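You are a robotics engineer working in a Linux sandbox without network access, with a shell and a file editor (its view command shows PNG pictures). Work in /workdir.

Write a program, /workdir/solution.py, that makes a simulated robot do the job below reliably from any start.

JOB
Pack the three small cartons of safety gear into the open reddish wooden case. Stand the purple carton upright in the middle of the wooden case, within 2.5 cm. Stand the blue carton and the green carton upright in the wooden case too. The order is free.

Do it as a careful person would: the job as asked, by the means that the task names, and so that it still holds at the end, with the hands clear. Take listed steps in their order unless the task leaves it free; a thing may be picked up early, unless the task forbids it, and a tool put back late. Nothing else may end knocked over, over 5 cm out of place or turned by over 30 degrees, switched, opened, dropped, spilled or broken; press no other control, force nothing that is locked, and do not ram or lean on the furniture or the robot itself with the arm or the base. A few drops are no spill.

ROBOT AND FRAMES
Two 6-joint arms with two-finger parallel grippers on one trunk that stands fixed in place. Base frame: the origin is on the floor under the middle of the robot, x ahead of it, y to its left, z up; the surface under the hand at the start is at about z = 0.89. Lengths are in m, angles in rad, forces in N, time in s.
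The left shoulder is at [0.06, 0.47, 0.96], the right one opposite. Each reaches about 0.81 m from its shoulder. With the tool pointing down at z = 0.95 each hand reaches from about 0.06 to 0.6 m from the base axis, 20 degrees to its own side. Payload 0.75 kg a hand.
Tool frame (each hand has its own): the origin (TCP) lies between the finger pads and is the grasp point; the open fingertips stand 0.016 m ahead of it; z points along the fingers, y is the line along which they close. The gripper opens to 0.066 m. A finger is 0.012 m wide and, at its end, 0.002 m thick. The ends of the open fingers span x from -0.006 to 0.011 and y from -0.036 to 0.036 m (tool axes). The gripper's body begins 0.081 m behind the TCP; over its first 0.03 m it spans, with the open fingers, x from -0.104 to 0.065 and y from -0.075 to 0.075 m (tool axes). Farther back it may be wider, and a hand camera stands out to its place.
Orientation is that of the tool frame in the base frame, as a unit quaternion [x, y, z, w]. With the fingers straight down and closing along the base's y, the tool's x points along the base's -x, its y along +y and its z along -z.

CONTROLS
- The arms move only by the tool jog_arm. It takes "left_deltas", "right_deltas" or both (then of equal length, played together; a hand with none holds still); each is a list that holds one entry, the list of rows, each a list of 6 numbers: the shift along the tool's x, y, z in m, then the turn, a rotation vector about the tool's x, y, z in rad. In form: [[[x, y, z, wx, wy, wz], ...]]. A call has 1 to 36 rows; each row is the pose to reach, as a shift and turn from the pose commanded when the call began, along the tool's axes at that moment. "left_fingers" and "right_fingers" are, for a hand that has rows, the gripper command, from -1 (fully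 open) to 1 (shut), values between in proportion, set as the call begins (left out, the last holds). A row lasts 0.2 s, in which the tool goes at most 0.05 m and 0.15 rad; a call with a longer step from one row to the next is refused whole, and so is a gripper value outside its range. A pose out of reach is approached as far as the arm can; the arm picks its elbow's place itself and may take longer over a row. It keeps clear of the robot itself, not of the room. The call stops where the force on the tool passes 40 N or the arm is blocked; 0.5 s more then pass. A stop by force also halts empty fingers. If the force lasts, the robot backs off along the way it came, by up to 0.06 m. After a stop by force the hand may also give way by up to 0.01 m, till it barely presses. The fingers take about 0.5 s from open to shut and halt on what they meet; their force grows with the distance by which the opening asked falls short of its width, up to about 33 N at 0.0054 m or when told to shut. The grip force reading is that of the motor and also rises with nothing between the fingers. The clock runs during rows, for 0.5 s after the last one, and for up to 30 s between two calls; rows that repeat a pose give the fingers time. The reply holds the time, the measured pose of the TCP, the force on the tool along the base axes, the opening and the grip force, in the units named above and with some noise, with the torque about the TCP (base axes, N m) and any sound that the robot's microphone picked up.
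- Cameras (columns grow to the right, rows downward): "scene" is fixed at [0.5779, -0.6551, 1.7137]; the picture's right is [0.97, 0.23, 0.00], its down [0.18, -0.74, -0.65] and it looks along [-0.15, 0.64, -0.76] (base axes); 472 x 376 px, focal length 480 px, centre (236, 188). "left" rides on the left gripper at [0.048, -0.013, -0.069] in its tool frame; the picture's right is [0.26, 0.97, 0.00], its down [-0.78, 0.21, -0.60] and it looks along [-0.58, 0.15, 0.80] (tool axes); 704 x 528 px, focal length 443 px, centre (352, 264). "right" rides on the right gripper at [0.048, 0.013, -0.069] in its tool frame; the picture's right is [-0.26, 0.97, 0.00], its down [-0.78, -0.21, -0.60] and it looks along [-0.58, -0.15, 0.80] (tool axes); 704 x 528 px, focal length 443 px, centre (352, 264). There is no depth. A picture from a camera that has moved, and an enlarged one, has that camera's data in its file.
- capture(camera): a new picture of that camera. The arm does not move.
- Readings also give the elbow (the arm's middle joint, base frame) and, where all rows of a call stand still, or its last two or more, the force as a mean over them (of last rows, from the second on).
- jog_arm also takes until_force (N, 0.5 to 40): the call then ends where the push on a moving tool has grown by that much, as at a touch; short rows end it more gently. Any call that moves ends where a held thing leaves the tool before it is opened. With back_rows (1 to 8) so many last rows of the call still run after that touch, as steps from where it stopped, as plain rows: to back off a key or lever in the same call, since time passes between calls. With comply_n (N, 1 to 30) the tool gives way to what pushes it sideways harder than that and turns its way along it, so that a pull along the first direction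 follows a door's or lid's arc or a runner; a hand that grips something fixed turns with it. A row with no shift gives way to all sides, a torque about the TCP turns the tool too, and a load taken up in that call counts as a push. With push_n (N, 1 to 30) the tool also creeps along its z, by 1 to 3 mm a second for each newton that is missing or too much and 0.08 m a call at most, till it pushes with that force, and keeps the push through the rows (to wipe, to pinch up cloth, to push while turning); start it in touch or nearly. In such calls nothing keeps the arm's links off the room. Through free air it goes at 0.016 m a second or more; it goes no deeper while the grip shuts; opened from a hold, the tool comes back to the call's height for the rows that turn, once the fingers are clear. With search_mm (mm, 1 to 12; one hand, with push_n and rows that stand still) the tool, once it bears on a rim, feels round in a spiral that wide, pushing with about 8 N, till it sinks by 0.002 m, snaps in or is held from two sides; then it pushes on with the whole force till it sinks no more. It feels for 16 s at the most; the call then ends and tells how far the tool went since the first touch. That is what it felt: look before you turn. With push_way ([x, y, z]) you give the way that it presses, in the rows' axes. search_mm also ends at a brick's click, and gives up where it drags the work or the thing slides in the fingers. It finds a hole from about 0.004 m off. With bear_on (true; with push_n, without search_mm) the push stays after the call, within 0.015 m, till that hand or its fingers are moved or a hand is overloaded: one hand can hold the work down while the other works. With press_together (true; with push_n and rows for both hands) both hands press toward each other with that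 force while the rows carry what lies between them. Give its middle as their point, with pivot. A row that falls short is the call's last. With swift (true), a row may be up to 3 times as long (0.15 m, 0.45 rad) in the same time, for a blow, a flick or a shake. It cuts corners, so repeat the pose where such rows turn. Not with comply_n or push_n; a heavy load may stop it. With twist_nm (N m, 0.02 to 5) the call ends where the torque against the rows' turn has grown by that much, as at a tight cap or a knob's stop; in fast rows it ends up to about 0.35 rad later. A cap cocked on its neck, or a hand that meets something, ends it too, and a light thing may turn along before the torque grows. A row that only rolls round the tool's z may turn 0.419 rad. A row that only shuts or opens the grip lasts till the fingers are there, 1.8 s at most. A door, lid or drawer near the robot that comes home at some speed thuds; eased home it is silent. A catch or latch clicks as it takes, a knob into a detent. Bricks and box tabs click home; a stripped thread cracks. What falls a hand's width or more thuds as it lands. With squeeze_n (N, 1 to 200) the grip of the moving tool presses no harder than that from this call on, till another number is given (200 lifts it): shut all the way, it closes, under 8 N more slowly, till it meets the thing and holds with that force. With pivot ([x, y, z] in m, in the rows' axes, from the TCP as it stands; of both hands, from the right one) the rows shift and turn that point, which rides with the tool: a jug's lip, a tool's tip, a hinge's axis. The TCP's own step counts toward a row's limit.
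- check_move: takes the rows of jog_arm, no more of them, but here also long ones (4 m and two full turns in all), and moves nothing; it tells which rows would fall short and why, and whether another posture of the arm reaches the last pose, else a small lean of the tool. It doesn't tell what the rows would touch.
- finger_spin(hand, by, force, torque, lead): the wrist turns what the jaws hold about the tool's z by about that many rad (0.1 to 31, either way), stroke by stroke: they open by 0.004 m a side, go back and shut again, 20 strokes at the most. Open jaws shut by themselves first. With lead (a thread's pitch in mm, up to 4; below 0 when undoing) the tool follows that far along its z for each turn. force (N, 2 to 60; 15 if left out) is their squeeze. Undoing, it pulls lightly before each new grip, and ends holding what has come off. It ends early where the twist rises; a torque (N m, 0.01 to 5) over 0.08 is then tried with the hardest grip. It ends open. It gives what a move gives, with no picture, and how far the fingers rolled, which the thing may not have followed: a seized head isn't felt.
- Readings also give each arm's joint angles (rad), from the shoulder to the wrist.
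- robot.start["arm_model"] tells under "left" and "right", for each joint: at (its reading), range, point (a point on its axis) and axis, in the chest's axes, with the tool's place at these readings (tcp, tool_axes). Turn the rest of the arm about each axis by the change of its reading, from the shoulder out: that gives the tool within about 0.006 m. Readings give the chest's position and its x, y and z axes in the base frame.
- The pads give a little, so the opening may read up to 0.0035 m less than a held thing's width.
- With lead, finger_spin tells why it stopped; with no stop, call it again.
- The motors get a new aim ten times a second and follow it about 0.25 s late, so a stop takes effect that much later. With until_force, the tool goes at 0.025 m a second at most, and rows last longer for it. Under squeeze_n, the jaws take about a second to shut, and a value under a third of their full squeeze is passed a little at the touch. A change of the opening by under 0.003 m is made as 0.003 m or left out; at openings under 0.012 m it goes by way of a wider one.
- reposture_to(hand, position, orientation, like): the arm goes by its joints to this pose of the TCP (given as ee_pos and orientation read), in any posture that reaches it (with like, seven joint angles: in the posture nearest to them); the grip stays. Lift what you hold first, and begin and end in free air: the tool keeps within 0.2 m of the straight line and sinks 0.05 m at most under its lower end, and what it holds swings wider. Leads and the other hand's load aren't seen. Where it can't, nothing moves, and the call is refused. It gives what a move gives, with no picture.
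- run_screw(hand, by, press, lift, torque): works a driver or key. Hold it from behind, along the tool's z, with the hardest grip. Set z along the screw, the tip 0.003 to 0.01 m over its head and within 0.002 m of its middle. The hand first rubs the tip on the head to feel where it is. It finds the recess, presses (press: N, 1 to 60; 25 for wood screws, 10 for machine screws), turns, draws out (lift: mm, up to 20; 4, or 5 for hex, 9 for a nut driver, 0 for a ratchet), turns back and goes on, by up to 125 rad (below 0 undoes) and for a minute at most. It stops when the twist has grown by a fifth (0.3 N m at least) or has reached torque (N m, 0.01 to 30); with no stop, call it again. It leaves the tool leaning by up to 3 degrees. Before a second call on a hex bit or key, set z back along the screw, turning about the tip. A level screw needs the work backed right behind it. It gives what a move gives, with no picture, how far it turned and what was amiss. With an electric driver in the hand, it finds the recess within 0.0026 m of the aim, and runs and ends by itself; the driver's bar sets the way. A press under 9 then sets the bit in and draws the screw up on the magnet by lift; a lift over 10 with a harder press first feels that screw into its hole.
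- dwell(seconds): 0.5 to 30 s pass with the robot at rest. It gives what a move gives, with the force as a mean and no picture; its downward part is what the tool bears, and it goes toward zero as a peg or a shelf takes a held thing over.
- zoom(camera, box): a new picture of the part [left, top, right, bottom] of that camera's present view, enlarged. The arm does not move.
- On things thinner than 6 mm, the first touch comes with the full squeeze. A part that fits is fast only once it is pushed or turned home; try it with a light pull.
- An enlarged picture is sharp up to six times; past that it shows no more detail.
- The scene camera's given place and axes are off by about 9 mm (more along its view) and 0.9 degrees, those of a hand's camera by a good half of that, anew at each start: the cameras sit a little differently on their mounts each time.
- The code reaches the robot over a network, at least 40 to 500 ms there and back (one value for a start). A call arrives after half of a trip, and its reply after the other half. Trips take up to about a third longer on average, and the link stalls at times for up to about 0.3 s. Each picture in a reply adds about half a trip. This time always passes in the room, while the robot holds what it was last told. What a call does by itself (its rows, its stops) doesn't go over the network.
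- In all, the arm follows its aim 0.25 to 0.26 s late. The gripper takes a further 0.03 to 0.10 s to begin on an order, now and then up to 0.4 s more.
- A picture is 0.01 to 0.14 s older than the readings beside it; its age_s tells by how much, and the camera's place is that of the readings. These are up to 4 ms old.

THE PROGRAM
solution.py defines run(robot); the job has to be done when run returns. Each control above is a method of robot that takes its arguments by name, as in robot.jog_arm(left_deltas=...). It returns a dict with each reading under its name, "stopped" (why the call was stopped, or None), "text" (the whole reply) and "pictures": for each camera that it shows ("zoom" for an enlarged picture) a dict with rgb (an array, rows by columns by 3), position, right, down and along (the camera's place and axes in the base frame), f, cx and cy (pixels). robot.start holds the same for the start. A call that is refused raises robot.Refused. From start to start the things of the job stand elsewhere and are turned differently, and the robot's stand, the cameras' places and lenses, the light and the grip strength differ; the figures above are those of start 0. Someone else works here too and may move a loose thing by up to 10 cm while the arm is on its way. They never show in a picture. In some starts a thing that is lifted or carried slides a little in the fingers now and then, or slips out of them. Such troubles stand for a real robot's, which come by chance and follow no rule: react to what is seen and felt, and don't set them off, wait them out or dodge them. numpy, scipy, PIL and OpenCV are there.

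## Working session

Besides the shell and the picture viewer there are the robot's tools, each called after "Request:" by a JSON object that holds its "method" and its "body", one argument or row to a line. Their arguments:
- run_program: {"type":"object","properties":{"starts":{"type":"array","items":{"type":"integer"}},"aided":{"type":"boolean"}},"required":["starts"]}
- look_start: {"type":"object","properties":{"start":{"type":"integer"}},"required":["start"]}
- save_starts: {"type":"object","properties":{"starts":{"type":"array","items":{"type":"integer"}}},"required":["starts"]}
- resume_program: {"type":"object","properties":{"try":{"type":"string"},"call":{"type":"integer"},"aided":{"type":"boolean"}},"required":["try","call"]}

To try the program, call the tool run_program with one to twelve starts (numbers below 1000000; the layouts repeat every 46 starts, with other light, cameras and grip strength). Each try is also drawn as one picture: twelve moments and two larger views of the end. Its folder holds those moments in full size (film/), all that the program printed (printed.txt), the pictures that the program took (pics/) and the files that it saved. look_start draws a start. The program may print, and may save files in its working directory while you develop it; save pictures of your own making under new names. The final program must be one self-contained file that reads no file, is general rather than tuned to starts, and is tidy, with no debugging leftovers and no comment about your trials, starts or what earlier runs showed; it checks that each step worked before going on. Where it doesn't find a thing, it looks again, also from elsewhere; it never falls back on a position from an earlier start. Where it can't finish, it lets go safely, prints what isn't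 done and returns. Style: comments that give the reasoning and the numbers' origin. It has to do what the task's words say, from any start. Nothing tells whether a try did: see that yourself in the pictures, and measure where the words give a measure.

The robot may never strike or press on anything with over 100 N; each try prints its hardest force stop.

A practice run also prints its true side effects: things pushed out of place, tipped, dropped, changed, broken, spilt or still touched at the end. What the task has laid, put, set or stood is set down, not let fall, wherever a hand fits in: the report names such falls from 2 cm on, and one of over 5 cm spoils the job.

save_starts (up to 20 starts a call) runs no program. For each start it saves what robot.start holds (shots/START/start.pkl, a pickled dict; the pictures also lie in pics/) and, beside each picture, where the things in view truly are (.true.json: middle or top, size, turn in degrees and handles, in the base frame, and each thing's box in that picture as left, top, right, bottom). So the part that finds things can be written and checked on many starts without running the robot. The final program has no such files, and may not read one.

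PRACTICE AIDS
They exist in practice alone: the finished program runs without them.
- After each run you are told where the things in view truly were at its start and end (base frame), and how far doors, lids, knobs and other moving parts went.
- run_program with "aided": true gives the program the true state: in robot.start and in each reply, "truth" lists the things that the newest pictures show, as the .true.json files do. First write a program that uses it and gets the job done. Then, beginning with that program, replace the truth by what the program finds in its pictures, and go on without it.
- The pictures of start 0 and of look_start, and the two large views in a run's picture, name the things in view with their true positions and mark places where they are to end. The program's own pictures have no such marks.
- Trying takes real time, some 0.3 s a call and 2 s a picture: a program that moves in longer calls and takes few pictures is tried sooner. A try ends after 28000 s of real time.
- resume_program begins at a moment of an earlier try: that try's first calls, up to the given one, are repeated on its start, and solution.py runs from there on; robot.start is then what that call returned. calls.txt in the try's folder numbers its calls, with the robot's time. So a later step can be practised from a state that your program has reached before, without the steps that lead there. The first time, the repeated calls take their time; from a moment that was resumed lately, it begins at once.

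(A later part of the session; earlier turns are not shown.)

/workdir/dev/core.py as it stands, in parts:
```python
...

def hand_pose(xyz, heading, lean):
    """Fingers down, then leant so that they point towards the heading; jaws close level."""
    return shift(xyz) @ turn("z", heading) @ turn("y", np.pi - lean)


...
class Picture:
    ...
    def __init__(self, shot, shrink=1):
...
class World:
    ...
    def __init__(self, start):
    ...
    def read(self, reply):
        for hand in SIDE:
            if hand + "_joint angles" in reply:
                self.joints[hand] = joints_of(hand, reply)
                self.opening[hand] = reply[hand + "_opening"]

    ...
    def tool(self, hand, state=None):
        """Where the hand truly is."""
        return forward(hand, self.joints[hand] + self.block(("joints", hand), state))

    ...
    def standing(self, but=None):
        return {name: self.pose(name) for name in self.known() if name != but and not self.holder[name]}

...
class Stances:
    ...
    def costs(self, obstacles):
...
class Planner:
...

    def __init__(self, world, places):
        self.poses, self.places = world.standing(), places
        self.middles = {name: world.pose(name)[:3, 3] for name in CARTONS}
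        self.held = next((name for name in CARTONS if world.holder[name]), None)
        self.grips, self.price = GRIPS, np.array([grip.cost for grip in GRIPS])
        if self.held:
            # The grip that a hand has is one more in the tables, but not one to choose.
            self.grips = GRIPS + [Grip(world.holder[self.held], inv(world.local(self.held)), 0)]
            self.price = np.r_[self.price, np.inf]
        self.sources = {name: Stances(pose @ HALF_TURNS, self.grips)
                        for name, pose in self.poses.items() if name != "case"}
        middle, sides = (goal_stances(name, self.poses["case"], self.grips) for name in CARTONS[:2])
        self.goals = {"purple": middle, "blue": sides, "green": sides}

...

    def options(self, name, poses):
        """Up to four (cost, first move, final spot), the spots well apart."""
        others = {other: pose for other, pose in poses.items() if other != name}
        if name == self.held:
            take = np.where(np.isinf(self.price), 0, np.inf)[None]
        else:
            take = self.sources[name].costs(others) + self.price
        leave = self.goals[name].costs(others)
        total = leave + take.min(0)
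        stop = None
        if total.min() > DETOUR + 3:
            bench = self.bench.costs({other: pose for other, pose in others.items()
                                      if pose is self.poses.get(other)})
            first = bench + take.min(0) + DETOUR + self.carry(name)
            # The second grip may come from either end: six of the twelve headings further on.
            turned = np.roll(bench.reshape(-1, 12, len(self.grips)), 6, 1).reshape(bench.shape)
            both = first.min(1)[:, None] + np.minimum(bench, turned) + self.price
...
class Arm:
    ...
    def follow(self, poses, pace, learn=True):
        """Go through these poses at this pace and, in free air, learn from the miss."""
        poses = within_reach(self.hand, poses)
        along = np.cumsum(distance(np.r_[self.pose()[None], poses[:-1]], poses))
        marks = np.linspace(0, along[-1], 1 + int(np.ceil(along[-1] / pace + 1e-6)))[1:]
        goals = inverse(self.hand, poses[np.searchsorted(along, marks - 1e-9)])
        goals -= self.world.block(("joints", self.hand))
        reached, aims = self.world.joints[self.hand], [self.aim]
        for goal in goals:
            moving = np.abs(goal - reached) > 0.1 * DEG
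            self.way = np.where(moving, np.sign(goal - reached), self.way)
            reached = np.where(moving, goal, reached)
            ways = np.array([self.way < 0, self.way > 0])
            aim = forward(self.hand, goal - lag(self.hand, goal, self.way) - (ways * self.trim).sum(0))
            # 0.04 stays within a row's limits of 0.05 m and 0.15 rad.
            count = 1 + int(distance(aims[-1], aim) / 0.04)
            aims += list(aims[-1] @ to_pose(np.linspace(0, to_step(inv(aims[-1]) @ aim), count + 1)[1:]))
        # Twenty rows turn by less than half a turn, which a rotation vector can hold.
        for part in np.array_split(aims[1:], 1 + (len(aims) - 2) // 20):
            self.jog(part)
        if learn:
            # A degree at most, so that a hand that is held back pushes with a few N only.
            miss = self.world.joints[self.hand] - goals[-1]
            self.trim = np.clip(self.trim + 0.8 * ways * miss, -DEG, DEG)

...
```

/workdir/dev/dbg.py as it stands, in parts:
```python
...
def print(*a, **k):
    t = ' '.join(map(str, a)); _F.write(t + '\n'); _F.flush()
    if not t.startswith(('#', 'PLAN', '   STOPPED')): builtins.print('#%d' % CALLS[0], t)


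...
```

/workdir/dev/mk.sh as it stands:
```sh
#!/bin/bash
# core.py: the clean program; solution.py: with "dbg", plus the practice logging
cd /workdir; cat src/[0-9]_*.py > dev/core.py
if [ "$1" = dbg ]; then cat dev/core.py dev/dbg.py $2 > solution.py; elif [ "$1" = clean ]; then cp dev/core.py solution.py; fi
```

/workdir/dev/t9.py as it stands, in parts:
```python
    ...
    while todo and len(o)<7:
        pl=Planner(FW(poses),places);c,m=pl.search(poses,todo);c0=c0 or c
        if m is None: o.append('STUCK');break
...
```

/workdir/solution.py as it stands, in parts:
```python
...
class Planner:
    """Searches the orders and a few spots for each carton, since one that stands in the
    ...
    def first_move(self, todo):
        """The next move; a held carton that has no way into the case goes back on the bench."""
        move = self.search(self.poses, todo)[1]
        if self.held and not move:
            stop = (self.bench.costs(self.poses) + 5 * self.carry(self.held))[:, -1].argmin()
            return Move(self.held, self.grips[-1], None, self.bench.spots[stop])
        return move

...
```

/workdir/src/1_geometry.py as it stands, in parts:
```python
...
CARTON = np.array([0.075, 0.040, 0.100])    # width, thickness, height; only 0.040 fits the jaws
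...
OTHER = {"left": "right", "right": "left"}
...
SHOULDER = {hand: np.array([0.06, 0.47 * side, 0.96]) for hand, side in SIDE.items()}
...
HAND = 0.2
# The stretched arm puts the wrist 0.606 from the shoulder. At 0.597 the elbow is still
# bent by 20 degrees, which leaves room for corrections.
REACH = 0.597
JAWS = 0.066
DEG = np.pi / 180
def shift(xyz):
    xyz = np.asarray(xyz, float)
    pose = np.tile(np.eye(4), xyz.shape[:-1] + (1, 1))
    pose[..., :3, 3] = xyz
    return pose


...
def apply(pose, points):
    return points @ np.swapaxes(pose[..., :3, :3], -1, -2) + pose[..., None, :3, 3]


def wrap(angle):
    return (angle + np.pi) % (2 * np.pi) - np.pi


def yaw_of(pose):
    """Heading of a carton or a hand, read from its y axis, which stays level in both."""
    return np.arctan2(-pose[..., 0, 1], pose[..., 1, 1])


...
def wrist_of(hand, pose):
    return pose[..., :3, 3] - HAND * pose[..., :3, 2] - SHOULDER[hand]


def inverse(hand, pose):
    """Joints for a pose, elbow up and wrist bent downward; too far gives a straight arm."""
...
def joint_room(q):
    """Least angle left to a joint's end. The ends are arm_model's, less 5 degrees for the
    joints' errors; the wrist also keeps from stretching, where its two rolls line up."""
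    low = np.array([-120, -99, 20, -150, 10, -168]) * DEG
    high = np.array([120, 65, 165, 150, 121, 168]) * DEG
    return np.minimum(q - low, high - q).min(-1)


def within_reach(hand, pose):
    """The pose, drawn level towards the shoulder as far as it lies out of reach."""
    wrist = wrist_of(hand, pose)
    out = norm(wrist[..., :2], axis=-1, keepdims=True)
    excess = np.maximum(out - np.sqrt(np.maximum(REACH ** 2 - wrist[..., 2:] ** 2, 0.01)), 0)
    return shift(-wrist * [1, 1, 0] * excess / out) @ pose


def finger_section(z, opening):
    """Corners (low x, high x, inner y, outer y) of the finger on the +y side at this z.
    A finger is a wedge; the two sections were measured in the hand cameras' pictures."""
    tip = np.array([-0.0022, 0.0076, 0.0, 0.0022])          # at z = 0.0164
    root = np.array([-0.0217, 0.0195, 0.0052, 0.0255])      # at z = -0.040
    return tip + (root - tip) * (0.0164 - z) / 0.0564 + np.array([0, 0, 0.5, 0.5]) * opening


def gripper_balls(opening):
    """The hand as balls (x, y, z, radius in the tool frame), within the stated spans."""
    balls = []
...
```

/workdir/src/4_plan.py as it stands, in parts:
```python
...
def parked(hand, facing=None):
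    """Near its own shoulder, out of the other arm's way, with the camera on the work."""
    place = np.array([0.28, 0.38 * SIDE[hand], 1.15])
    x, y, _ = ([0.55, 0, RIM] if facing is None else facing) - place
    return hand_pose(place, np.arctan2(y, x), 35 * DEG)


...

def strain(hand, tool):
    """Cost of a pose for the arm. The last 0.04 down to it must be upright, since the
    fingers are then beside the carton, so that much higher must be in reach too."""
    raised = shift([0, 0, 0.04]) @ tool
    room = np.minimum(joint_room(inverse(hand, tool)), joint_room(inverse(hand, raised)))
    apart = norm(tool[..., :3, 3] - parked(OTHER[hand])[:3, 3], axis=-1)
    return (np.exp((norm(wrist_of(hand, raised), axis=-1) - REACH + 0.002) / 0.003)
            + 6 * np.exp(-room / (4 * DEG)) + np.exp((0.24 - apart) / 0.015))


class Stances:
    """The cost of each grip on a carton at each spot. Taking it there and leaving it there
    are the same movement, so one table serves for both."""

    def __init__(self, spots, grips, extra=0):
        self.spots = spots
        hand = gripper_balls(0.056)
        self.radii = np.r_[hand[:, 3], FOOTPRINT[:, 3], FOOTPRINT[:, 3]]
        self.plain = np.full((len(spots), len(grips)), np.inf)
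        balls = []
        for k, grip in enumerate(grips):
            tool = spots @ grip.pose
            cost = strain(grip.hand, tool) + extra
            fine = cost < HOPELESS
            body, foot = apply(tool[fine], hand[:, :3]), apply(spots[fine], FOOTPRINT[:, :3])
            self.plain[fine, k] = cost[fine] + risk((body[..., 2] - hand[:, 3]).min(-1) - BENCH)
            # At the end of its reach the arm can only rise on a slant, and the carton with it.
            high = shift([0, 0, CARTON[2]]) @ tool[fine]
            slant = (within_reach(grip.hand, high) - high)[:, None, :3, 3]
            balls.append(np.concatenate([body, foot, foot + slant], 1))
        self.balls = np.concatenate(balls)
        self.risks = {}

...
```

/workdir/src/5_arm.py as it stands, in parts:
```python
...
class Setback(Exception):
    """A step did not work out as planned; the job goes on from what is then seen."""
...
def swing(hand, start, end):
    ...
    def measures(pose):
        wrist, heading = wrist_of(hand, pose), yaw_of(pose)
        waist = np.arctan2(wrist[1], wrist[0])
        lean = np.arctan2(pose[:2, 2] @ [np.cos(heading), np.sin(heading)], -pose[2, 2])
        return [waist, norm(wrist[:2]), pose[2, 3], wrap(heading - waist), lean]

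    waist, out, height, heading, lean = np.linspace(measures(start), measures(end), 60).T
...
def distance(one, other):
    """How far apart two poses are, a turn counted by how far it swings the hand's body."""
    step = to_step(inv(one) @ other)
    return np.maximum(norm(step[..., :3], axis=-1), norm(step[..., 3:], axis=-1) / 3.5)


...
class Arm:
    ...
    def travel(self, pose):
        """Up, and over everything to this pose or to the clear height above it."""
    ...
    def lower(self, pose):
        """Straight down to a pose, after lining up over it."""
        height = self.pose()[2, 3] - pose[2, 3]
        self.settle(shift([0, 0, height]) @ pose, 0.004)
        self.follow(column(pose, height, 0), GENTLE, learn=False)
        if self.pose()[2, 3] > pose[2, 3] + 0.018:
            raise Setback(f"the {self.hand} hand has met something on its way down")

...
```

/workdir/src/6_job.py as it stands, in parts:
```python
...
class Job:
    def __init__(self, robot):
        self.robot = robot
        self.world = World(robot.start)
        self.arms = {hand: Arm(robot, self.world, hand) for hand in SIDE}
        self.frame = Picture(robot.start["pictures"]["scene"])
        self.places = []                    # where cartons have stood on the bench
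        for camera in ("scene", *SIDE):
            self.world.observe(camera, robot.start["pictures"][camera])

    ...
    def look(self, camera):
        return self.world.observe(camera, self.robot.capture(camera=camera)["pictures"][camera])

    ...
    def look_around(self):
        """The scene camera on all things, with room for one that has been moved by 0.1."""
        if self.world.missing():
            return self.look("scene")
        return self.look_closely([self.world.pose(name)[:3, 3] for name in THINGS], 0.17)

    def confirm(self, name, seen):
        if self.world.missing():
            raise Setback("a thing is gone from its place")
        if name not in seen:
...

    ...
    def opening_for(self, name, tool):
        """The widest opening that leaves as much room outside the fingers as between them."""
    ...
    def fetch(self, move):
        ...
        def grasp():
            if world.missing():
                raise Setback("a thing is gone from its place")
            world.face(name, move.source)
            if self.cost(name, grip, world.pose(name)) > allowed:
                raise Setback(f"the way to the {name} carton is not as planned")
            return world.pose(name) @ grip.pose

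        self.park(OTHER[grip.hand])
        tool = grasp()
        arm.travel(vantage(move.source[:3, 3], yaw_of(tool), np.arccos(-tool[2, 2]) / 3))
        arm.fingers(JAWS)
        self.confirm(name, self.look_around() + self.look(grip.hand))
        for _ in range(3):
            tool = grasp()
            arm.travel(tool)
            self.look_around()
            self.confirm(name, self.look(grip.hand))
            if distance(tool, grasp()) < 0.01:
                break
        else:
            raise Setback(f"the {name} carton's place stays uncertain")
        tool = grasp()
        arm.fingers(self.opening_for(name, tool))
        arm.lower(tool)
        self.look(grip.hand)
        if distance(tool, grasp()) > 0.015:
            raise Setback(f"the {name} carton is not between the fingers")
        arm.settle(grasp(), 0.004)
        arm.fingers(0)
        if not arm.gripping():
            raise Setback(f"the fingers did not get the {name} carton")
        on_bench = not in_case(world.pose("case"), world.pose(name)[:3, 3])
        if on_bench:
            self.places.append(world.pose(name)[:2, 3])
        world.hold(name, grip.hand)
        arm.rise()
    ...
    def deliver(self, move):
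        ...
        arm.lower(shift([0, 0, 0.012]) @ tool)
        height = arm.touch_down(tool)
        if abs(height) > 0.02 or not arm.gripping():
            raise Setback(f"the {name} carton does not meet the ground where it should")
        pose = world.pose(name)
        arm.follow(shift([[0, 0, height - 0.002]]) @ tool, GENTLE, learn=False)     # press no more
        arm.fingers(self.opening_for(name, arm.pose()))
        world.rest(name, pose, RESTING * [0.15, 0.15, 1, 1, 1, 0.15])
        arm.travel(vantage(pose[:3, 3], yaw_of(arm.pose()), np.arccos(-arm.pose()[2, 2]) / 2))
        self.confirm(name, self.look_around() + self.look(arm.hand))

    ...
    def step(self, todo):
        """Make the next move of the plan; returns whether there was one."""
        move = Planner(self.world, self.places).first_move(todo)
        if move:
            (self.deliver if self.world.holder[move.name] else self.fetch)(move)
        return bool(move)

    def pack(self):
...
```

View /workdir/dev/a.png

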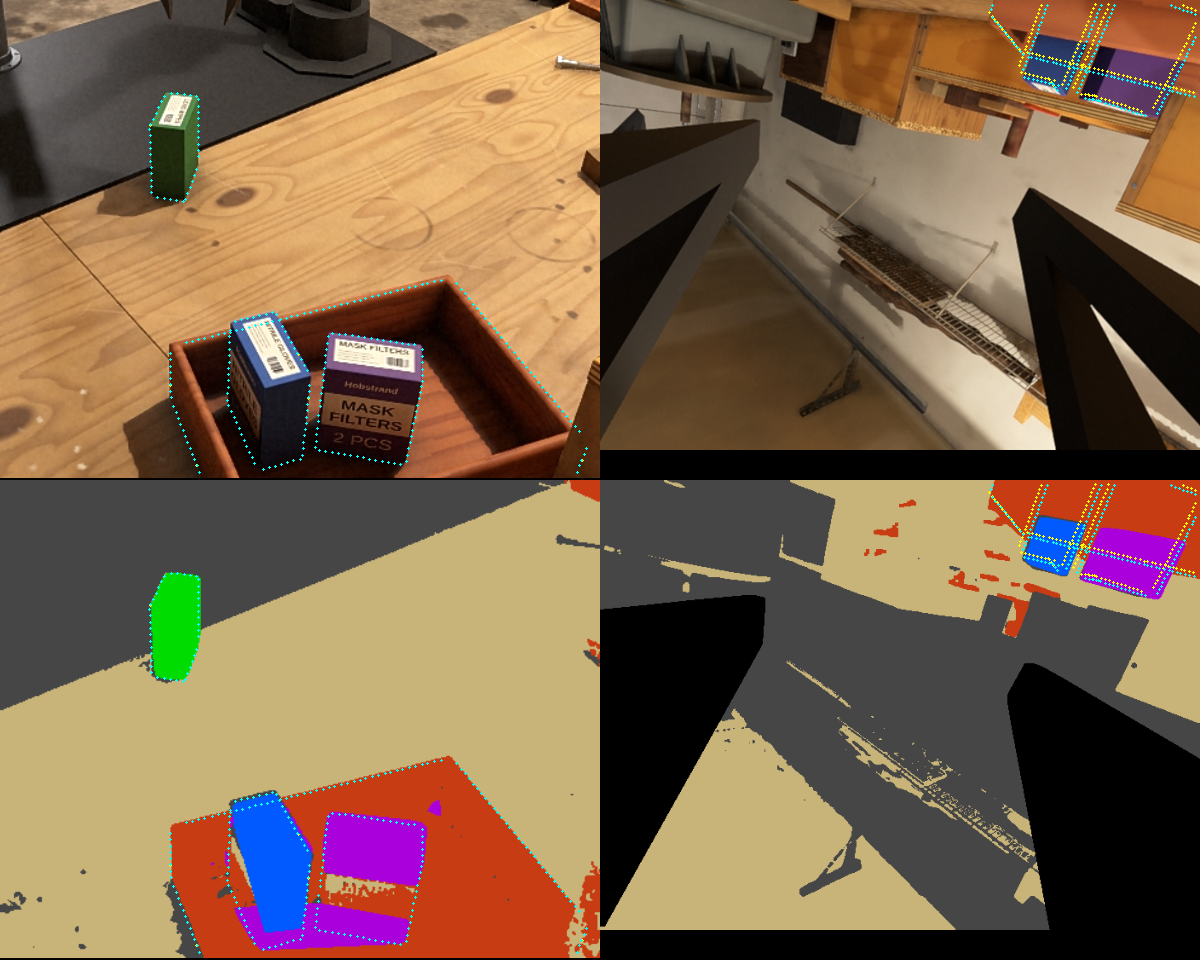

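```bash
cd /workdir && cp -r src dev/src_v2 && python - <<'E'
import re
p='src/1_geometry.py';s=open(p).read()
s=s.replace('''# The stretched arm puts the wrist 0.606 from the shoulder. At 0.597 the elbow is still
# bent by 20 degrees, which leaves room for corrections.
REACH = 0.597
''','''# The stretched arm puts the wrist 0.606 from the shoulder. The straighter the elbow, the more
# of the joints' friction is read as a force along the arm: some 32 N with the wrist at 0.57,
# and the 40 N that stop a move at 0.585.
REACH = 0.57
''')
a=s.index('def within_reach');b=s.index('def finger_section')
s=s[:a]+'''def within_reach(hand, pose):
    """The pose, with the hand leant away from the shoulder as far as the wrist lies out of
    reach. That keeps the TCP in its place; what 25 degrees leave over, it is drawn in."""
    line, fingers = pose[..., :3, 3] - SHOULDER[hand], pose[..., :3, 2]
    span = norm(line, axis=-1, keepdims=True)
    bent = np.arccos(np.clip((line * fingers).sum(-1, keepdims=True) / span, -1, 1))
    most = np.arccos(np.clip((span ** 2 + HAND ** 2 - REACH ** 2) / (2 * span * HAND), -1, 1))
    axis = np.cross(fingers, line)
    spin = axis / (norm(axis, axis=-1, keepdims=True) + 1e-12) * np.clip(bent - most, 0, 25 * DEG)
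    pose = pose.copy()
    pose[..., :3, :3] = Rotation.from_rotvec(spin).as_matrix() @ pose[..., :3, :3]
    wrist = wrist_of(hand, pose)
    out = norm(wrist[..., :2], axis=-1, keepdims=True)
    excess = np.maximum(out - np.sqrt(np.maximum(REACH ** 2 - wrist[..., 2:] ** 2, 0.01)), 0)
    return shift(-wrist * [1, 1, 0] * excess / out) @ pose


'''+s[b:]
open(p,'w').write(s)

p='src/4_plan.py';s=open(p).read()
a=s.index('def strain');b=s.index('class Stances')
s=s[:a]+'''def strain(hand, tool):
    """Cost of a pose for the arm, which needs room for corrections and for the way up."""
    room = np.minimum(*(joint_room(inverse(hand, shift([0, 0, up]) @ tool)) for up in (0, 0.04)))
    apart = norm(tool[..., :3, 3] - parked(OTHER[hand])[:3, 3], axis=-1)
    return (np.exp((norm(wrist_of(hand, tool), axis=-1) - REACH + 0.006) / 0.004)
            + 6 * np.exp(-room / (4 * DEG)) + np.exp((0.24 - apart) / 0.015))


'''+s[b:]
s=s.replace('''            # At the end of its reach the arm can only rise on a slant, and the carton with it.
            high = shift([0, 0, CARTON[2]]) @ tool[fine]
            slant = (within_reach(grip.hand, high) - high)[:, None, :3, 3]
            balls.append(np.concatenate([body, foot, foot + slant], 1))
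''','''            # At the end of its reach the hand leans as it rises, and the carton's base swings out.
            high = shift([0, 0, CARTON[2]]) @ tool[fine]
            base = apply(inv(grip.pose), np.array([[0, 0, -CARTON[2] / 2]]))
            swung = apply(within_reach(grip.hand, high), base) - apply(high, base)
            balls.append(np.concatenate([body, foot, foot + swung], 1))
''')
open(p,'w').write(s)
E
bash dev/mk.sh; (python dev/t9.py $(seq 0 22) > dev/p1.txt 2>&1 &) ; python dev/t9.py $(seq 23 45) > dev/p2.txt 2>&1; sleep 10; cat dev/p1.txt dev/p2.txt
```

```text
0 20.4 pR l60 d40 b-0 (0,0) 0.0/0.7 | bR l40 d40 b-0 (-35,75) 0.0/4.1 | gR l40 d10 b15 (55,75) 0.0/4.3 2.8s
1 12.8 pL l40 d30 b15 (0,0) 0.6/0.5 | bL l60 d30 b-0 (35,75) 0.4/2.7 | gL l30 d40 b15 (35,-75) 0.0/1.9 2.8s
2 36.1 pR l60 d10 b15 (0,0) 14.4/2.9 | bR l40 d30 b15 (35,75) 0.2/1.5 | gL l30 d30 b-0 (35,-75) 2.0/2.3 3.0s
3 7.9 pL l30 d40 b-0 (-0,0) 1.2/0.0 | bL l40 d40 b-0 (35,-75) 0.3/2.2 | gL l30 d40 b-0 (-35,75) 0.0/2.1 4.0s
4 30.8 pR l50 d20 b-0 (0,0) 1.7/1.0 | gL l0 d40 b-0 (-378,-175) 0.0/0.0 STAGE | gR l40 d40 b-0 (-35,-75) 0.0/3.6 | bR l30 d10 b15 (55,-75) 0.0/4.4 7.2s
5 9.1 pR l30 d40 b-0 (0,0) 0.0/0.1 | bR l40 d40 b-0 (-35,75) 0.0/1.6 | gR l60 d30 b-0 (35,-75) 0.5/2.4 3.9s
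6 32.8 pR l60 d40 b15 (0,-0) 0.0/8.3 | bR l60 d20 b15 (35,-75) 0.0/2.1 | gR l60 d20 b15 (-55,-75) 0.0/7.8 3.9s
7 22.3 pR l60 d30 b-0 (0,0) 0.3/1.0 | gL l50 d30 b-0 (35,75) 0.0/2.4 | bR l50 d10 b15 (-55,75) 0.9/4.0 5.3s
8 no case
9 no case
10 15.6 pL l50 d20 b15 (0,0) 0.0/1.6 | gL l40 d30 b15 (-35,75) 0.5/1.4 | bL l50 d30 b15 (-35,-75) 0.0/1.5 2.8s
11 16.3 gL l30 d40 b-0 (0,-75) 0.0/0.5 | pL l50 d20 b15 (0,0) 4.2/1.5 | bL l40 d30 b15 (35,75) 0.7/1.3 3.8s
12 6.8 pR l15 d40 b-0 (0,0) 0.0/0.0 | bR l30 d40 b-0 (35,-75) 0.0/2.0 | gR l50 d30 b-0 (-35,75) 0.2/1.6 5.0s
13 8.2 pL l40 d40 b-0 (0,0) 0.2/0.0 | gL l30 d40 b15 (-35,-75) 0.0/1.9 | bR l40 d30 b15 (35,75) 0.0/1.3 5.8s
14 19.4 pL l40 d40 b-0 (0,0) 0.0/0.8 | gL l30 d40 b15 (-35,75) 0.0/2.4 | bR l30 d40 b-0 (-274,-195) 0.0/0.3 STAGE | bL l60 d30 b-0 (-35,-75) 0.0/2.7 4.5s
15 15.4 pL l15 d40 b-0 (0,-0) 0.1/0.0 | gL l30 d40 b-0 (-35,75) 0.1/2.1 | bR l40 d40 b-0 (-234,100) 0.0/0.0 STAGE | bL l50 d30 b-0 (35,-75) 0.1/2.2 7.2s
16 26.4 pR l50 d40 b-0 (0,0) 0.0/0.2 | gL l30 d40 b-0 (271,150) 0.0/0.0 STAGE | gR l40 d40 b-0 (35,75) 0.1/3.6 | bR l30 d10 b15 (-55,75) 0.0/4.4 5.7s
17 6.5 pR l30 d40 b-0 (0,0) 0.0/0.1 | gR l40 d30 b-0 (-35,-75) 0.0/0.9 | bR l30 d30 b15 (-35,75) 0.0/1.1 3.4s
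18 35.8 pL l40 d40 b-0 (-0,0) 0.0/0.0 | gL l30 d40 b-0 (35,-75) 0.0/2.8 | bR l75 d40 b15 (190,-129) 7.0/0.8 STAGE | bL l50 d30 b15 (-35,-75) 0.1/8.4 4.7s
19 no case
20 20.9 pL l60 d40 b-0 (0,0) 0.2/1.0 | gL l40 d40 b-0 (35,75) 0.0/4.1 | bL l40 d10 b15 (-55,75) 0.0/4.3 3.8s
21 no case
22 15.2 pL l60 d30 b15 (0,0) 0.1/2.2 | bR l40 d40 b-0 (-35,-75) 0.4/2.1 | gL l50 d30 b15 (35,75) 0.0/2.7 3.3s
23 18.9 pL l40 d40 b-0 (-0,-0) 0.1/0.0 | gL l30 d40 b-0 (35,75) 0.0/2.8 | bR l15 d40 b-0 (-271,-129) 0.0/0.0 STAGE | bL l50 d30 b15 (-35,-75) 0.0/4.3 6.2s
24 32.3 pL l0 d40 b-0 (232,-168) 0.1/0.3 STAGE | pL l40 d40 b-0 (0,0) 0.0/0.1 | bR l15 d40 b-0 (285,-43) 0.0/0.0 STAGE | bL l40 d40 b-0 (-35,-75) 0.0/3.6 | gL l15 d10 b15 (55,-75) 0.0/4.3 8.0s
25 26.6 pR l30 d40 b-0 (0,0) 0.1/0.3 | gL l50 d40 b-0 (181,216) 1.2/0.2 STAGE | gR l15 d40 b-0 (35,75) 0.0/2.8 | bR l15 d20 b-0 (-55,75) 0.0/8.7 6.5s
26 14.7 pL l50 d40 b-0 (0,0) 0.0/0.5 | gL l40 d30 b15 (-35,75) 0.0/2.2 | bR l60 d20 b-0 (-35,-90) 0.0/2.9 3.8s
27 28.4 pL l50 d20 b15 (-0,0) 3.1/1.6 | gL l40 d30 b15 (35,75) 0.4/1.6 | bR l30 d40 b-0 (5,309) 0.1/0.0 STAGE | bL l60 d30 b15 (35,-75) 0.0/2.3 3.9s
28 24.4 pR l50 d40 b-0 (0,0) 0.4/1.8 | bR l40 d30 b15 (-35,-75) 0.0/2.2 | gL l15 d40 b-0 (-240,153) 0.0/0.1 STAGE | gR l60 d20 b15 (-35,75) 0.0/2.6 4.0s
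29 14.5 pR l60 d30 b-0 (0,0) 0.0/1.1 | gL l50 d30 b-0 (-35,75) 0.0/2.9 | bR l50 d30 b15 (35,-75) 0.0/2.4 3.5s
30 30.4 gL l50 d20 b15 (35,-75) 10.5/0.7 | pL l50 d30 b15 (12,0) 0.0/3.5 | bR l40 d40 b-0 (-35,75) 0.1/1.6 3.4s
31 16.0 pL l50 d40 b-0 (0,-0) 0.2/0.5 | bL l60 d20 b15 (35,75) 1.3/2.0 | gL l40 d30 b15 (35,-75) 0.0/2.2 3.0s
32 17.6 pR l60 d30 b15 (0,0) 2.1/2.2 | bR l40 d30 b15 (-35,-75) 0.0/2.2 | gL l40 d30 b-0 (-35,75) 0.0/3.2 3.1s
33 21.7 pL l60 d30 b-0 (0,0) 0.0/0.5 | bL l40 d30 b15 (-35,75) 0.2/2.4 | gL l40 d20 b-0 (55,75) 0.0/9.3 4.6s
34 7.4 pL l15 d40 b-0 (-0,0) 0.0/0.0 | gL l15 d40 b15 (35,-75) 0.5/1.5 | bR l40 d30 b15 (35,75) 0.6/1.3 6.0s
35 32.2 pR l75 d20 b-0 (-0,0) 0.1/8.2 | bR l60 d30 b15 (-35,-75) 1.4/3.1 | gL l60 d20 b15 (-35,75) 0.2/3.4 3.2s
36 33.3 pL l75 d20 b15 (0,0) 0.0/3.7 | gL l60 d20 b15 (-35,-75) 0.0/3.2 | bL l60 d20 b15 (55,-75) 0.0/7.8 3.2s
37 no case
38 9.0 pL l30 d40 b-0 (0,-0) 0.0/0.0 | gL l30 d40 b-0 (-35,-75) 0.6/2.1 | bR l50 d30 b-0 (35,75) 0.1/2.9 4.1s
39 14.4 gL l50 d30 b-0 (35,-75) 0.2/2.1 | pR l40 d30 b15 (0,0) 0.9/3.1 | bR l30 d40 b15 (35,75) 0.0/2.1 2.9s
40 28.5 pR l60 d30 b-0 (-0,0) 0.2/1.3 | bR l50 d30 b-0 (35,75) 0.0/2.5 | gL l0 d40 b-0 (257,346) 0.0/0.0 STAGE | gR l50 d10 b15 (-55,75) 0.1/3.6 5.2s
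41 36.6 pL l60 d40 b15 (13,0) 10.0/3.8 | bR l50 d40 b-0 (0,75) 1.3/1.5 | gL l75 d20 b15 (35,-75) 0.0/3.3 3.1s
42 24.8 pR l40 d40 b15 (0,0) 0.7/0.4 | gL l30 d40 b-0 (-151,-246) 0.0/0.1 STAGE | gR l40 d40 b-0 (-35,-75) 0.0/2.1 | bR l30 d20 b-0 (55,-75) 0.0/7.9 5.3s
43 no case
44 15.4 pR l30 d40 b-0 (0,0) 0.0/0.2 | gR l15 d40 b-0 (-35,-75) 0.2/2.8 | bR l15 d20 b-0 (55,-75) 0.0/8.6 5.0s
45 18.4 pL l40 d20 b-0 (0,0) 3.3/0.0 | gL l50 d30 b15 (35,-75) 0.6/2.8 | bR l40 d30 b-0 (-35,75) 0.0/3.2 4.4s
```

```bash
cd /workdir && cp dev/core.py /tmp/core_new.py && cat dev/src_v2/[0-9]_*.py > dev/core.py && ((python dev/t9.py $(seq 0 22) > dev/q1.txt 2>&1 &) ; python dev/t9.py $(seq 23 45) > dev/q2.txt 2>&1; sleep 5); cp /tmp/core_new.py dev/core.py; paste <(cat dev/q1.txt dev/q2.txt | awk '{printf "%s %s  ",$1,$2; for(i=3;i<=NF;i++) if($i~/^d[0-9]/||$i=="STAGE") printf "%s ",$i; print ""}') <(cat dev/p1.txt dev/p2.txt | awk '{printf "%s  ",$2; for(i=3;i<=NF;i++) if($i~/^d[0-9]/||$i=="STAGE") printf "%s ",$i; print ""}') | column -t -s$'\t'; cat dev/holds.py | head -40
```

```text
import sys,re
for run in sys.argv[1:]:
    print(run);cur=[]
    for l in open(f'{run}/trace.txt'):
        m=re.search(r'look (\w+):.*?(\w)\*\[(-?\d+),(-?\d+),l(-?\d+)\]\??\((-?\d+),(-?\d+),(-?\d+);',l)
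        if m: cur.append(f"{l.split()[0]}{m[1][0]}{m[2]} d{int(m[4])-int(m[8])}({m[8]}) l{m[5]}")
        elif 'STOPPED' in l: cur.append('STOP')
        elif 'fingers' in l and cur: print('   ',' | '.join(cur));cur=[]bash: column: command not found
```

```bash
cd /workdir && paste <(cat dev/q1.txt dev/q2.txt | awk '{s=sprintf("%s %s  ",$1,$2); for(i=3;i<=NF;i++) if($i~/^d[0-9]/||$i=="STAGE") s=s" "$i; printf "%-45s\n",s}') <(cat dev/p1.txt dev/p2.txt | awk '{printf "%s  ",$2; for(i=3;i<=NF;i++) if($i~/^d[0-9]/||$i=="STAGE") printf "%s ",$i; print ""}'); python dev/holds.py runs/010_start{7,10,11,12,13,15,16,17} | cut -c1-260
```

```text
0 18.1   d40 d40 d20                         	20.4  d40 d40 d10 
1 12.3   d40 d30 d40                         	12.8  d30 d30 d40 
2 32.2   d10 d30 d30                         	36.1  d10 d30 d30 
3 6.8   d40 d40 d40                          	7.9  d40 d40 d40 
4 26.3   d30 d30 d20                         	30.8  d20 d40 STAGE d40 d10 
5 8.4   d40 d40 d30                          	9.1  d40 d40 d30 
6 22.4   d30 d20 d20                         	32.8  d40 d20 d20 
7 18.0   d40 d40 d20                         	22.3  d30 d30 d10 
8 no                                         	no  
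9 no                                         	no  
10 14.2   d20 d30 d30                        	15.6  d20 d30 d30 
11 13.9   d40 d30 d40                        	16.3  d40 d20 d30 
12 5.4   d40 d30 d40                         	6.8  d40 d40 d30 
13 6.7   d40 d40 d40                         	8.2  d40 d40 d30 
14 18.7   d40 d40 STAGE d30 d40              	19.4  d40 d40 d40 STAGE d30 
15 10.9   d40 d40 d30                        	15.4  d40 d40 d40 STAGE d30 
16 25.0   d40 d40 STAGE d40 d10              	26.4  d40 d40 STAGE d40 d10 
17 7.3   d40 d40 d30                         	6.5  d40 d30 d30 
18 27.0   d40 d40 d30 STAGE d40              	35.8  d40 d40 d40 STAGE d30 
19 no                                        	no  
20 17.7   d40 d40 d20                        	20.9  d40 d40 d10 
21 no                                        	no  
22 12.6   d30 d40 d30                        	15.2  d30 d40 d30 
23 13.2   d20 d40 d40                        	18.9  d40 d40 d40 STAGE d30 
24 31.9   d20 d40 d40 STAGE d10              	32.3  d40 STAGE d40 d40 STAGE d40 d10 
25 24.5   d40 d40 d40 STAGE d10              	26.6  d40 d40 STAGE d40 d20 
26 11.0   d40 d40 d30                        	14.7  d40 d30 d20 
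27 23.0   d20 d30 d40 STAGE d30              	28.4  d20 d30 d40 STAGE d30 
28 17.2   d40 d40 d20                        	24.4  d40 d30 d40 STAGE d20 
29 11.7   d40 d30 d30                        	14.5  d30 d30 d30 
30 24.9   d20 d20 d40                        	30.4  d20 d30 d40 
31 11.9   d40 d30 d30                        	16.0  d40 d20 d30 
32 15.3   d40 d30 d30                        	17.6  d30 d30 d30 
33 17.7   d40 d30 d40                        	21.7  d30 d30 d20 
34 7.4   d40 d40 d30                         	7.4  d40 d40 d30 
35 27.5   d20 d30 d20                        	32.2  d20 d30 d20 
36 24.5   d30 d30 d20                        	33.3  d20 d20 d20 
37 no                                        	no  
38 8.8   d40 d40 d30                         	9.0  d40 d40 d30 
39 11.4   d30 d40 d40                        	14.4  d30 d30 d40 
40 25.5   d40 d40 STAGE d30 d20              	28.5  d30 d30 d40 STAGE d10 
41 30.5   d10 d40 d30                        	36.6  d40 d40 d20 
42 23.4   d40 d40 d40 STAGE d30              	24.8  d40 d40 STAGE d40 d20 
43 no                                        	no  
44 13.9   d30 d40 d40                        	15.4  d40 d40 d20 
45 15.8   d20 d30 d30                        	18.4  d20 d30 d30 
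runs/010_start7
    #20lp d43(0) l50 | #21sP d43(6) l49 | #22rp d44(5) l49 | #24lP d42(0) l50 | #25sp d41(1) l50 | #26rp d41(1) l50 | #29lP d41(0) l50 | #30sP d40(2) l50 | #31rp d41(1) l50
    #55rg d34(-1) l40 | #56sG d34(-1) l38 | #57lg d34(-1) l38 | #59rG d28(0) l38 | #60sG d28(0) l38 | #61lG d27(0) l38 | #63rG d25(1) l38 | #64sg d25(1) l38 | #65lG d25(2) l38
    #90lb d1(4) l41 | #91sb d1(4) l41 | #92rB d2(0) l42 | #94lB d1(-1) l42 | #95sB d1(-1) l42 | #96rB d3(-1) l42 | #100lB d2(-1) l43 | #101sb d2(-1) l43 | #102rB d1(-0) l43
runs/010_start10
    #21rp d20(-1) l50 | #22sP d21(2) l50 | #23lP d20(1) l50 | #26rP d20(2) l50 | #27sP d20(2) l50 | #28lP d19(2) l49 | #30rP d19(0) l50 | #31sP d19(0) l49 | #32lP d20(1) l50
    #56rg d33(-2) l40 | #57sG d32(-0) l41 | #58lG d32(0) l39 | #60rg d31(1) l39 | #61sG d32(1) l39 | #62lG d31(1) l39 | #66rG d30(-1) l40 | #67sG d30(-0) l40 | #68lG d31(1) l40
    #94rb d26(-0) l50 | #95sb d26(-0) l50 | #96lB d26(1) l50 | #99rB d26(0) l50 | #100sB d26(-0) l50 | #101lB d26(0) l50 | #105rB d26(-1) l51 | #106sB d26(-1) l50 | #107lB d26(-0) l50
runs/010_start11
    #21rg d38(0) l30 | #22sG d39(-0) l30 | #23lG d39(-1) l32 | #25rG d38(3) l31 | #26sG d38(3) l31 | #27lG d37(2) l30 | #32rG d37(0) l31 | #33sG d38(0) l31 | #34lG d37(1) l31
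    #57rp d38(-1) l40 | #58sP d37(3) l40 | #59lP d38(-1) l39 | #62rP d36(1) l39 | #63sP d36(1) l40 | #64lP d36(1) l40 | #70rP d35(1) l39 | #71sP d35(1) l39 | #72lP d36(1) l39
    #95rb d44(-0) l30 | #96sB d44(1) l30 | #97lB d45(0) l29 | #100rb d43(2) l29 | #101sB d43(1) l30 | #102lB d44(0) l31 | #106rb d44(0) l31 | #107sB d44(-1) l30 | #108lB d44(-1) l30
runs/010_start12
    #22lp d40(3) l15 | #23sP d40(7) l15 | #24rP d39(1) l15 | #27lP d40(1) l14 | #28sP d40(1) l14 | #29rP d40(0) l15 | #31lP d40(0) l15 | #32sP d40(1) l15 | #33rP d40(0) l15
    #61lG d27(0) l40 | #62sG d27(1) l40 | #63rG d27(0) l40 | #65lG d23(2) l42 | #66sG d24(1) l43 | #67rG d23(1) l43 | #70lG d22(2) l44 | #71sG d23(1) l44 | #72rG d23(1) l43 | #75lg d23(1) l43 | #76sG d22(0) l44 | #77rG d22(2) l44
    #102lb d42(0) l0 | #103sB d42(-4) l-1 | #104rB d42(-1) l-0 | #108lB d42(1) l1 | #109sB d42(1) l1 | #110rB d41(-0) l0 | #112lb d42(-1) l0 | #113sb d42(-1) l0 | #114rB d42(-1) l0
runs/010_start13
    #21rp d38(-1) l30 | #22sP d38(1) l29 | #23lP d38(-0) l30 | #25rP d34(2) l29 | #26sP d34(2) l29 | #27lP d33(0) l29 | #32rP d32(-0) l30 | #33sP d32(0) l30 | #34lP d32(-0) l30
    #56rg d41(3) l15 | #57sG d41(3) l18 | #58lG d41(2) l18 | #60rG d42(2) l22 | #61sG d41(2) l21 | #62lG d42(1) l20 | #66rG d43(1) l21 | #67sG d42(1) l21 | #68lG d43(0) l21
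    #94lb d33(-0) l41 | #95sB d32(1) l41 | #96rB d33(-2) l40 | #98lB d29(1) l41 | #99sB d30(0) l41 | #100rB d31(1) l41 | #103lB d30(1) l41 | #104sB d30(1) l41 | #105rB d31(1) l41
runs/010_start15
    #21rp d43(0) l16 | #22sP d42(2) l15 | #23lP d43(-0) l15 | #26rP d42(2) l17 | #27sP d42(3) l17 | #28lP d43(2) l16 | #31rP d42(2) l16 | #32sP d41(3) l16 | #33lP d42(1) l15
    #55rg d42(1) l15 | #56sG d42(3) l16 | #57lG d43(2) l16 | #60rg d43(2) l16 | #61sG d44(-1) l14 | #62lG d43(-1) l15 | #64rg d42(0) l15 | #65sG d42(1) l15 | #66lG d42(0) l15
    #90rb d35(2) l60 | #91sB d36(-0) l60 | #92lb d36(-0) l60 | #95rb d38(-2) l60 | #96sB d38(1) l60 | #97lb d38(1) l60 | #99rB d38(0) l60 | #100sb d38(0) l60 | #101lb d38(0) l60
runs/010_start16
    #20lp d16(28) l40 | #21sP d18(2) l31 | #22rP d17(-3) l30 | #26lp d16(-2) l30 | #27sP d15(-2) l29 | #28rP d16(0) l30 | #31lP d16(0) l29 | #32sP d16(-0) l29 | #33rP d18(-1) l29
    #57lp d41(-0) l40 | #58sP d42(-1) l40 | #59rP d40(1) l40 | #61lP d40(-1) l40 | #62sP d40(-1) l40 | #63rP d40(-1) l40 | #65lP d39(-0) l42 | #66sP d39(-0) l41 | #67rP d39(-0) l41
    #93lb d41(0) l30 | #94sB d42(-0) l30 | #95rB d41(-0) l30 | #97lB d42(-1) l30 | #98sB d42(-1) l30 | #99rB d42(-1) l30 | #101lB d41(-1) l31 | #102sB d40(0) l31 | #103rB d40(0) l31
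    #129rg d42(-1) l30 | #130sG d41(3) l29 | #131lG d42(2) l29 | #133rG d34(-1) l29 | #134sG d35(-1) l29 | #135lG d36(-1) l29 | #137rG d35(-0) l28 | #138sG d36(-1) l28 | #139lG d36(-0) l28
    #164lG d11(1) l30 | #165sG d12(0) l30 | #166rG d11(-1) l29 | #168lG d11(2) l31 | #169sG d12(1) l31 | #170rG d12(0) l30 | #173lG d11(-0) l30 | #174sG d11(-1) l30 | #175rG d11(-0) l31
runs/010_start17
    #21lp d43(-1) l30 | #22sP d43(0) l30 | #23rp d44(-1) l30 | #26lP d45(1) l30 | #27sP d45(-0) l30 | #28rp d45(-0) l30 | #30lP d44(3) l31 | #31sp d44(3) l31 | #32rp d44(3) l31
    #57lg d44(-0) l40 | #58sG d44(0) l40 | #59rg d44(0) l40 | #62lG d41(2) l40 | #63sG d41(2) l40 | #64rg d41(2) l40 | #66lG d40(-0) l39 | #67sg d40(-0) l39 | #68rg d40(-0) l39
    #97lb d44(0) l30 | #98sB d44(1) l30 | #99rB d45(-0) l30 | #101lB d45(0) l30 | #102sB d44(0) l30 | #103rB d44(0) l30 | #105lB d43(1) l31 | #106sB d43(-0) l31 | #107rB d42(1) l31
```

```bash
cd /workdir && python - <<'E'
p='src/1_geometry.py';s=open(p).read()
s=s.replace('''some 32 N with the wrist at 0.57,
# and the 40 N that stop a move at 0.585.
REACH = 0.57
''','''up to 35 N with the wrist at 0.575,
# and the 40 N that stop a move from 0.585 on.
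REACH = 0.575
''')
open(p,'w').write(s)

p='src/5_arm.py';s=open(p).read()
s=s.replace("        if learn:\n","        if learn and not self.lost:\n")
open(p,'w').write(s)

p='src/4_plan.py';s=open(p).read()
s=s.replace('''    def __init__(self, world, places):
        self.poses, self.places = world.standing(), places
''','''    def __init__(self, world, places, failures):
        self.poses, self.places, self.failures = world.standing(), places, failures
''')
s=s.replace('''    def options(self, name, poses):
        """Up to four (cost, first move, final spot), the spots well apart."""
        others = {other: pose for other, pose in poses.items() if other != name}
        if name == self.held:
            take = np.where(np.isinf(self.price), 0, np.inf)[None]
        else:
            take = self.sources[name].costs(others) + self.price
        leave = self.goals[name].costs(others)
''','''    def grudge(self, name):
        """Each move that went wrong makes its arm and lean dearer, so that others get tried."""
        failed = [move.grip for move in self.failures if move.name == name]
        return np.array([sum(grip.hand == other.hand and abs(lean_of(grip.pose) - lean_of(other.pose)) < 0.1
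                             for other in failed) for grip in self.grips])

    def options(self, name, poses):
        """Up to four (cost, first move, final spot), the spots well apart."""
        others = {other: pose for other, pose in poses.items() if other != name}
        if name == self.held:
            take = np.where(np.isinf(self.price), 0, np.inf)[None]
        else:
            take = self.sources[name].costs(others) + self.price + self.grudge(name)
        leave = self.goals[name].costs(others) + self.grudge(name)
''')
open(p,'w').write(s)

p='src/1_geometry.py';s=open(p).read()
s=s.replace('''def hand_pose(xyz''','''def lean_of(pose):
    """How far a hand's fingers lean from straight down towards its heading."""
    return np.arctan2(pose[..., 2, 0], pose[..., 2, 2]) % (2 * np.pi) - np.pi


def hand_pose(xyz''')
open(p,'w').write(s)
E
bash dev/mk.sh; python - <<'E'
import sys;sys.path.insert(0,'/workdir/dev')
from core import *
for l in (-.3,0,.5,1.2): print(l,lean_of(hand_pose([0,0,0],.7,l)), hand_pose([0,0,0],.7,l)[2,:3])
E
```

```text
-0.3 -0.2999999999999994 [ 0.29552021  0.         -0.95533649]
0 0.0 [-1.2246468e-16  0.0000000e+00 -1.0000000e+00]
0.5 0.5 [-0.47942554  0.         -0.87758256]
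1.2 1.2000000000000002 [-0.93203909  0.         -0.36235775]
```

```bash
cd /workdir && python - <<'E'
p='src/1_geometry.py';s=open(p).read()
s=s.replace("np.arctan2(pose[..., 2, 0], pose[..., 2, 2]) % (2 * np.pi) - np.pi","np.arctan2(-pose[..., 2, 0], -pose[..., 2, 2])")
open(p,'w').write(s)
p='src/5_arm.py';s=open(p).read()
s=s.replace('''        wrist, heading = wrist_of(hand, pose), yaw_of(pose)
        waist = np.arctan2(wrist[1], wrist[0])
        lean = np.arctan2(pose[:2, 2] @ [np.cos(heading), np.sin(heading)], -pose[2, 2])
        return [waist, norm(wrist[:2]), pose[2, 3], wrap(heading - waist), lean]
''','''        wrist = wrist_of(hand, pose)
        waist = np.arctan2(wrist[1], wrist[0])
        return [waist, norm(wrist[:2]), pose[2, 3], wrap(yaw_of(pose) - waist), lean_of(pose)]
''')
open(p,'w').write(s)
p='src/6_job.py';s=open(p).read()
s=s.replace('''        self.places = []                    # where cartons have stood on the bench
''','''        self.places = []                    # where cartons have stood on the bench
        self.failures = []                  # the moves that have ended in a setback
''')
s=s.replace("np.arccos(-tool[2, 2]) / 3","lean_of(tool) / 3").replace("np.arccos(-arm.pose()[2, 2]) / 2","lean_of(arm.pose()) / 2")
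s=s.replace('''            arm.travel(tool)
            self.look_around()
            self.confirm(name, self.look(grip.hand))
            if distance(tool, grasp()) < 0.01:
                break
        else:
            raise Setback(f"the {name} carton's place stays uncertain")
        tool = grasp()
        arm.fingers(self.opening_for(name, tool))
''','''            arm.travel(tool)
            seen = self.look_around() + self.look(grip.hand)
            if distance(tool, grasp()) < 0.01:
                break
        else:
            raise Setback(f"the {name} carton's place stays uncertain")
        # From higher up, the camera of a leaning hand looks past the carton.
        arm.lower(shift([0, 0, CARTON[2] / 2 - grip.pose[2, 3] + 0.035]) @ grasp())
        self.confirm(name, seen + self.look(grip.hand))
        if distance(tool, grasp()) > 0.02:
            raise Setback(f"the {name} carton is not under the fingers")
        tool = grasp()
        arm.fingers(self.opening_for(name, tool))
''')
s=s.replace('''        move = Planner(self.world, self.places).first_move(todo)
        if move:
            (self.deliver if self.world.holder[move.name] else self.fetch)(move)
        return bool(move)
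''','''        move = Planner(self.world, self.places, self.failures).first_move(todo)
        try:
            if move:
                (self.deliver if self.world.holder[move.name] else self.fetch)(move)
        except Setback:
            self.failures.append(move)
            raise
        return bool(move)
''')
open(p,'w').write(s)
E
sed -i 's/Planner(FW(poses),places)/Planner(FW(poses),places,[])/' dev/t9.py; bash dev/mk.sh dbg; python -c "import ast;ast.parse(open('/workdir/solution.py').read())"; python dev/t9.py 6 14
```

```text
6 28.7 pR l60 d30 b15 (0,-0) 0.0/3.9 | gR l60 d20 b15 (35,-75) 0.0/2.1 | bR l50 d20 b-0 (-55,-75) 0.0/8.8 4.5s
14 18.7 pL l40 d40 b-0 (0,0) 0.0/0.7 | bR l30 d40 b-0 (-274,-195) 0.0/0.1 STAGE | bL l60 d30 b-0 (-35,-75) 0.0/2.5 | gL l30 d40 b15 (-35,75) 0.0/2.4 4.4s
```

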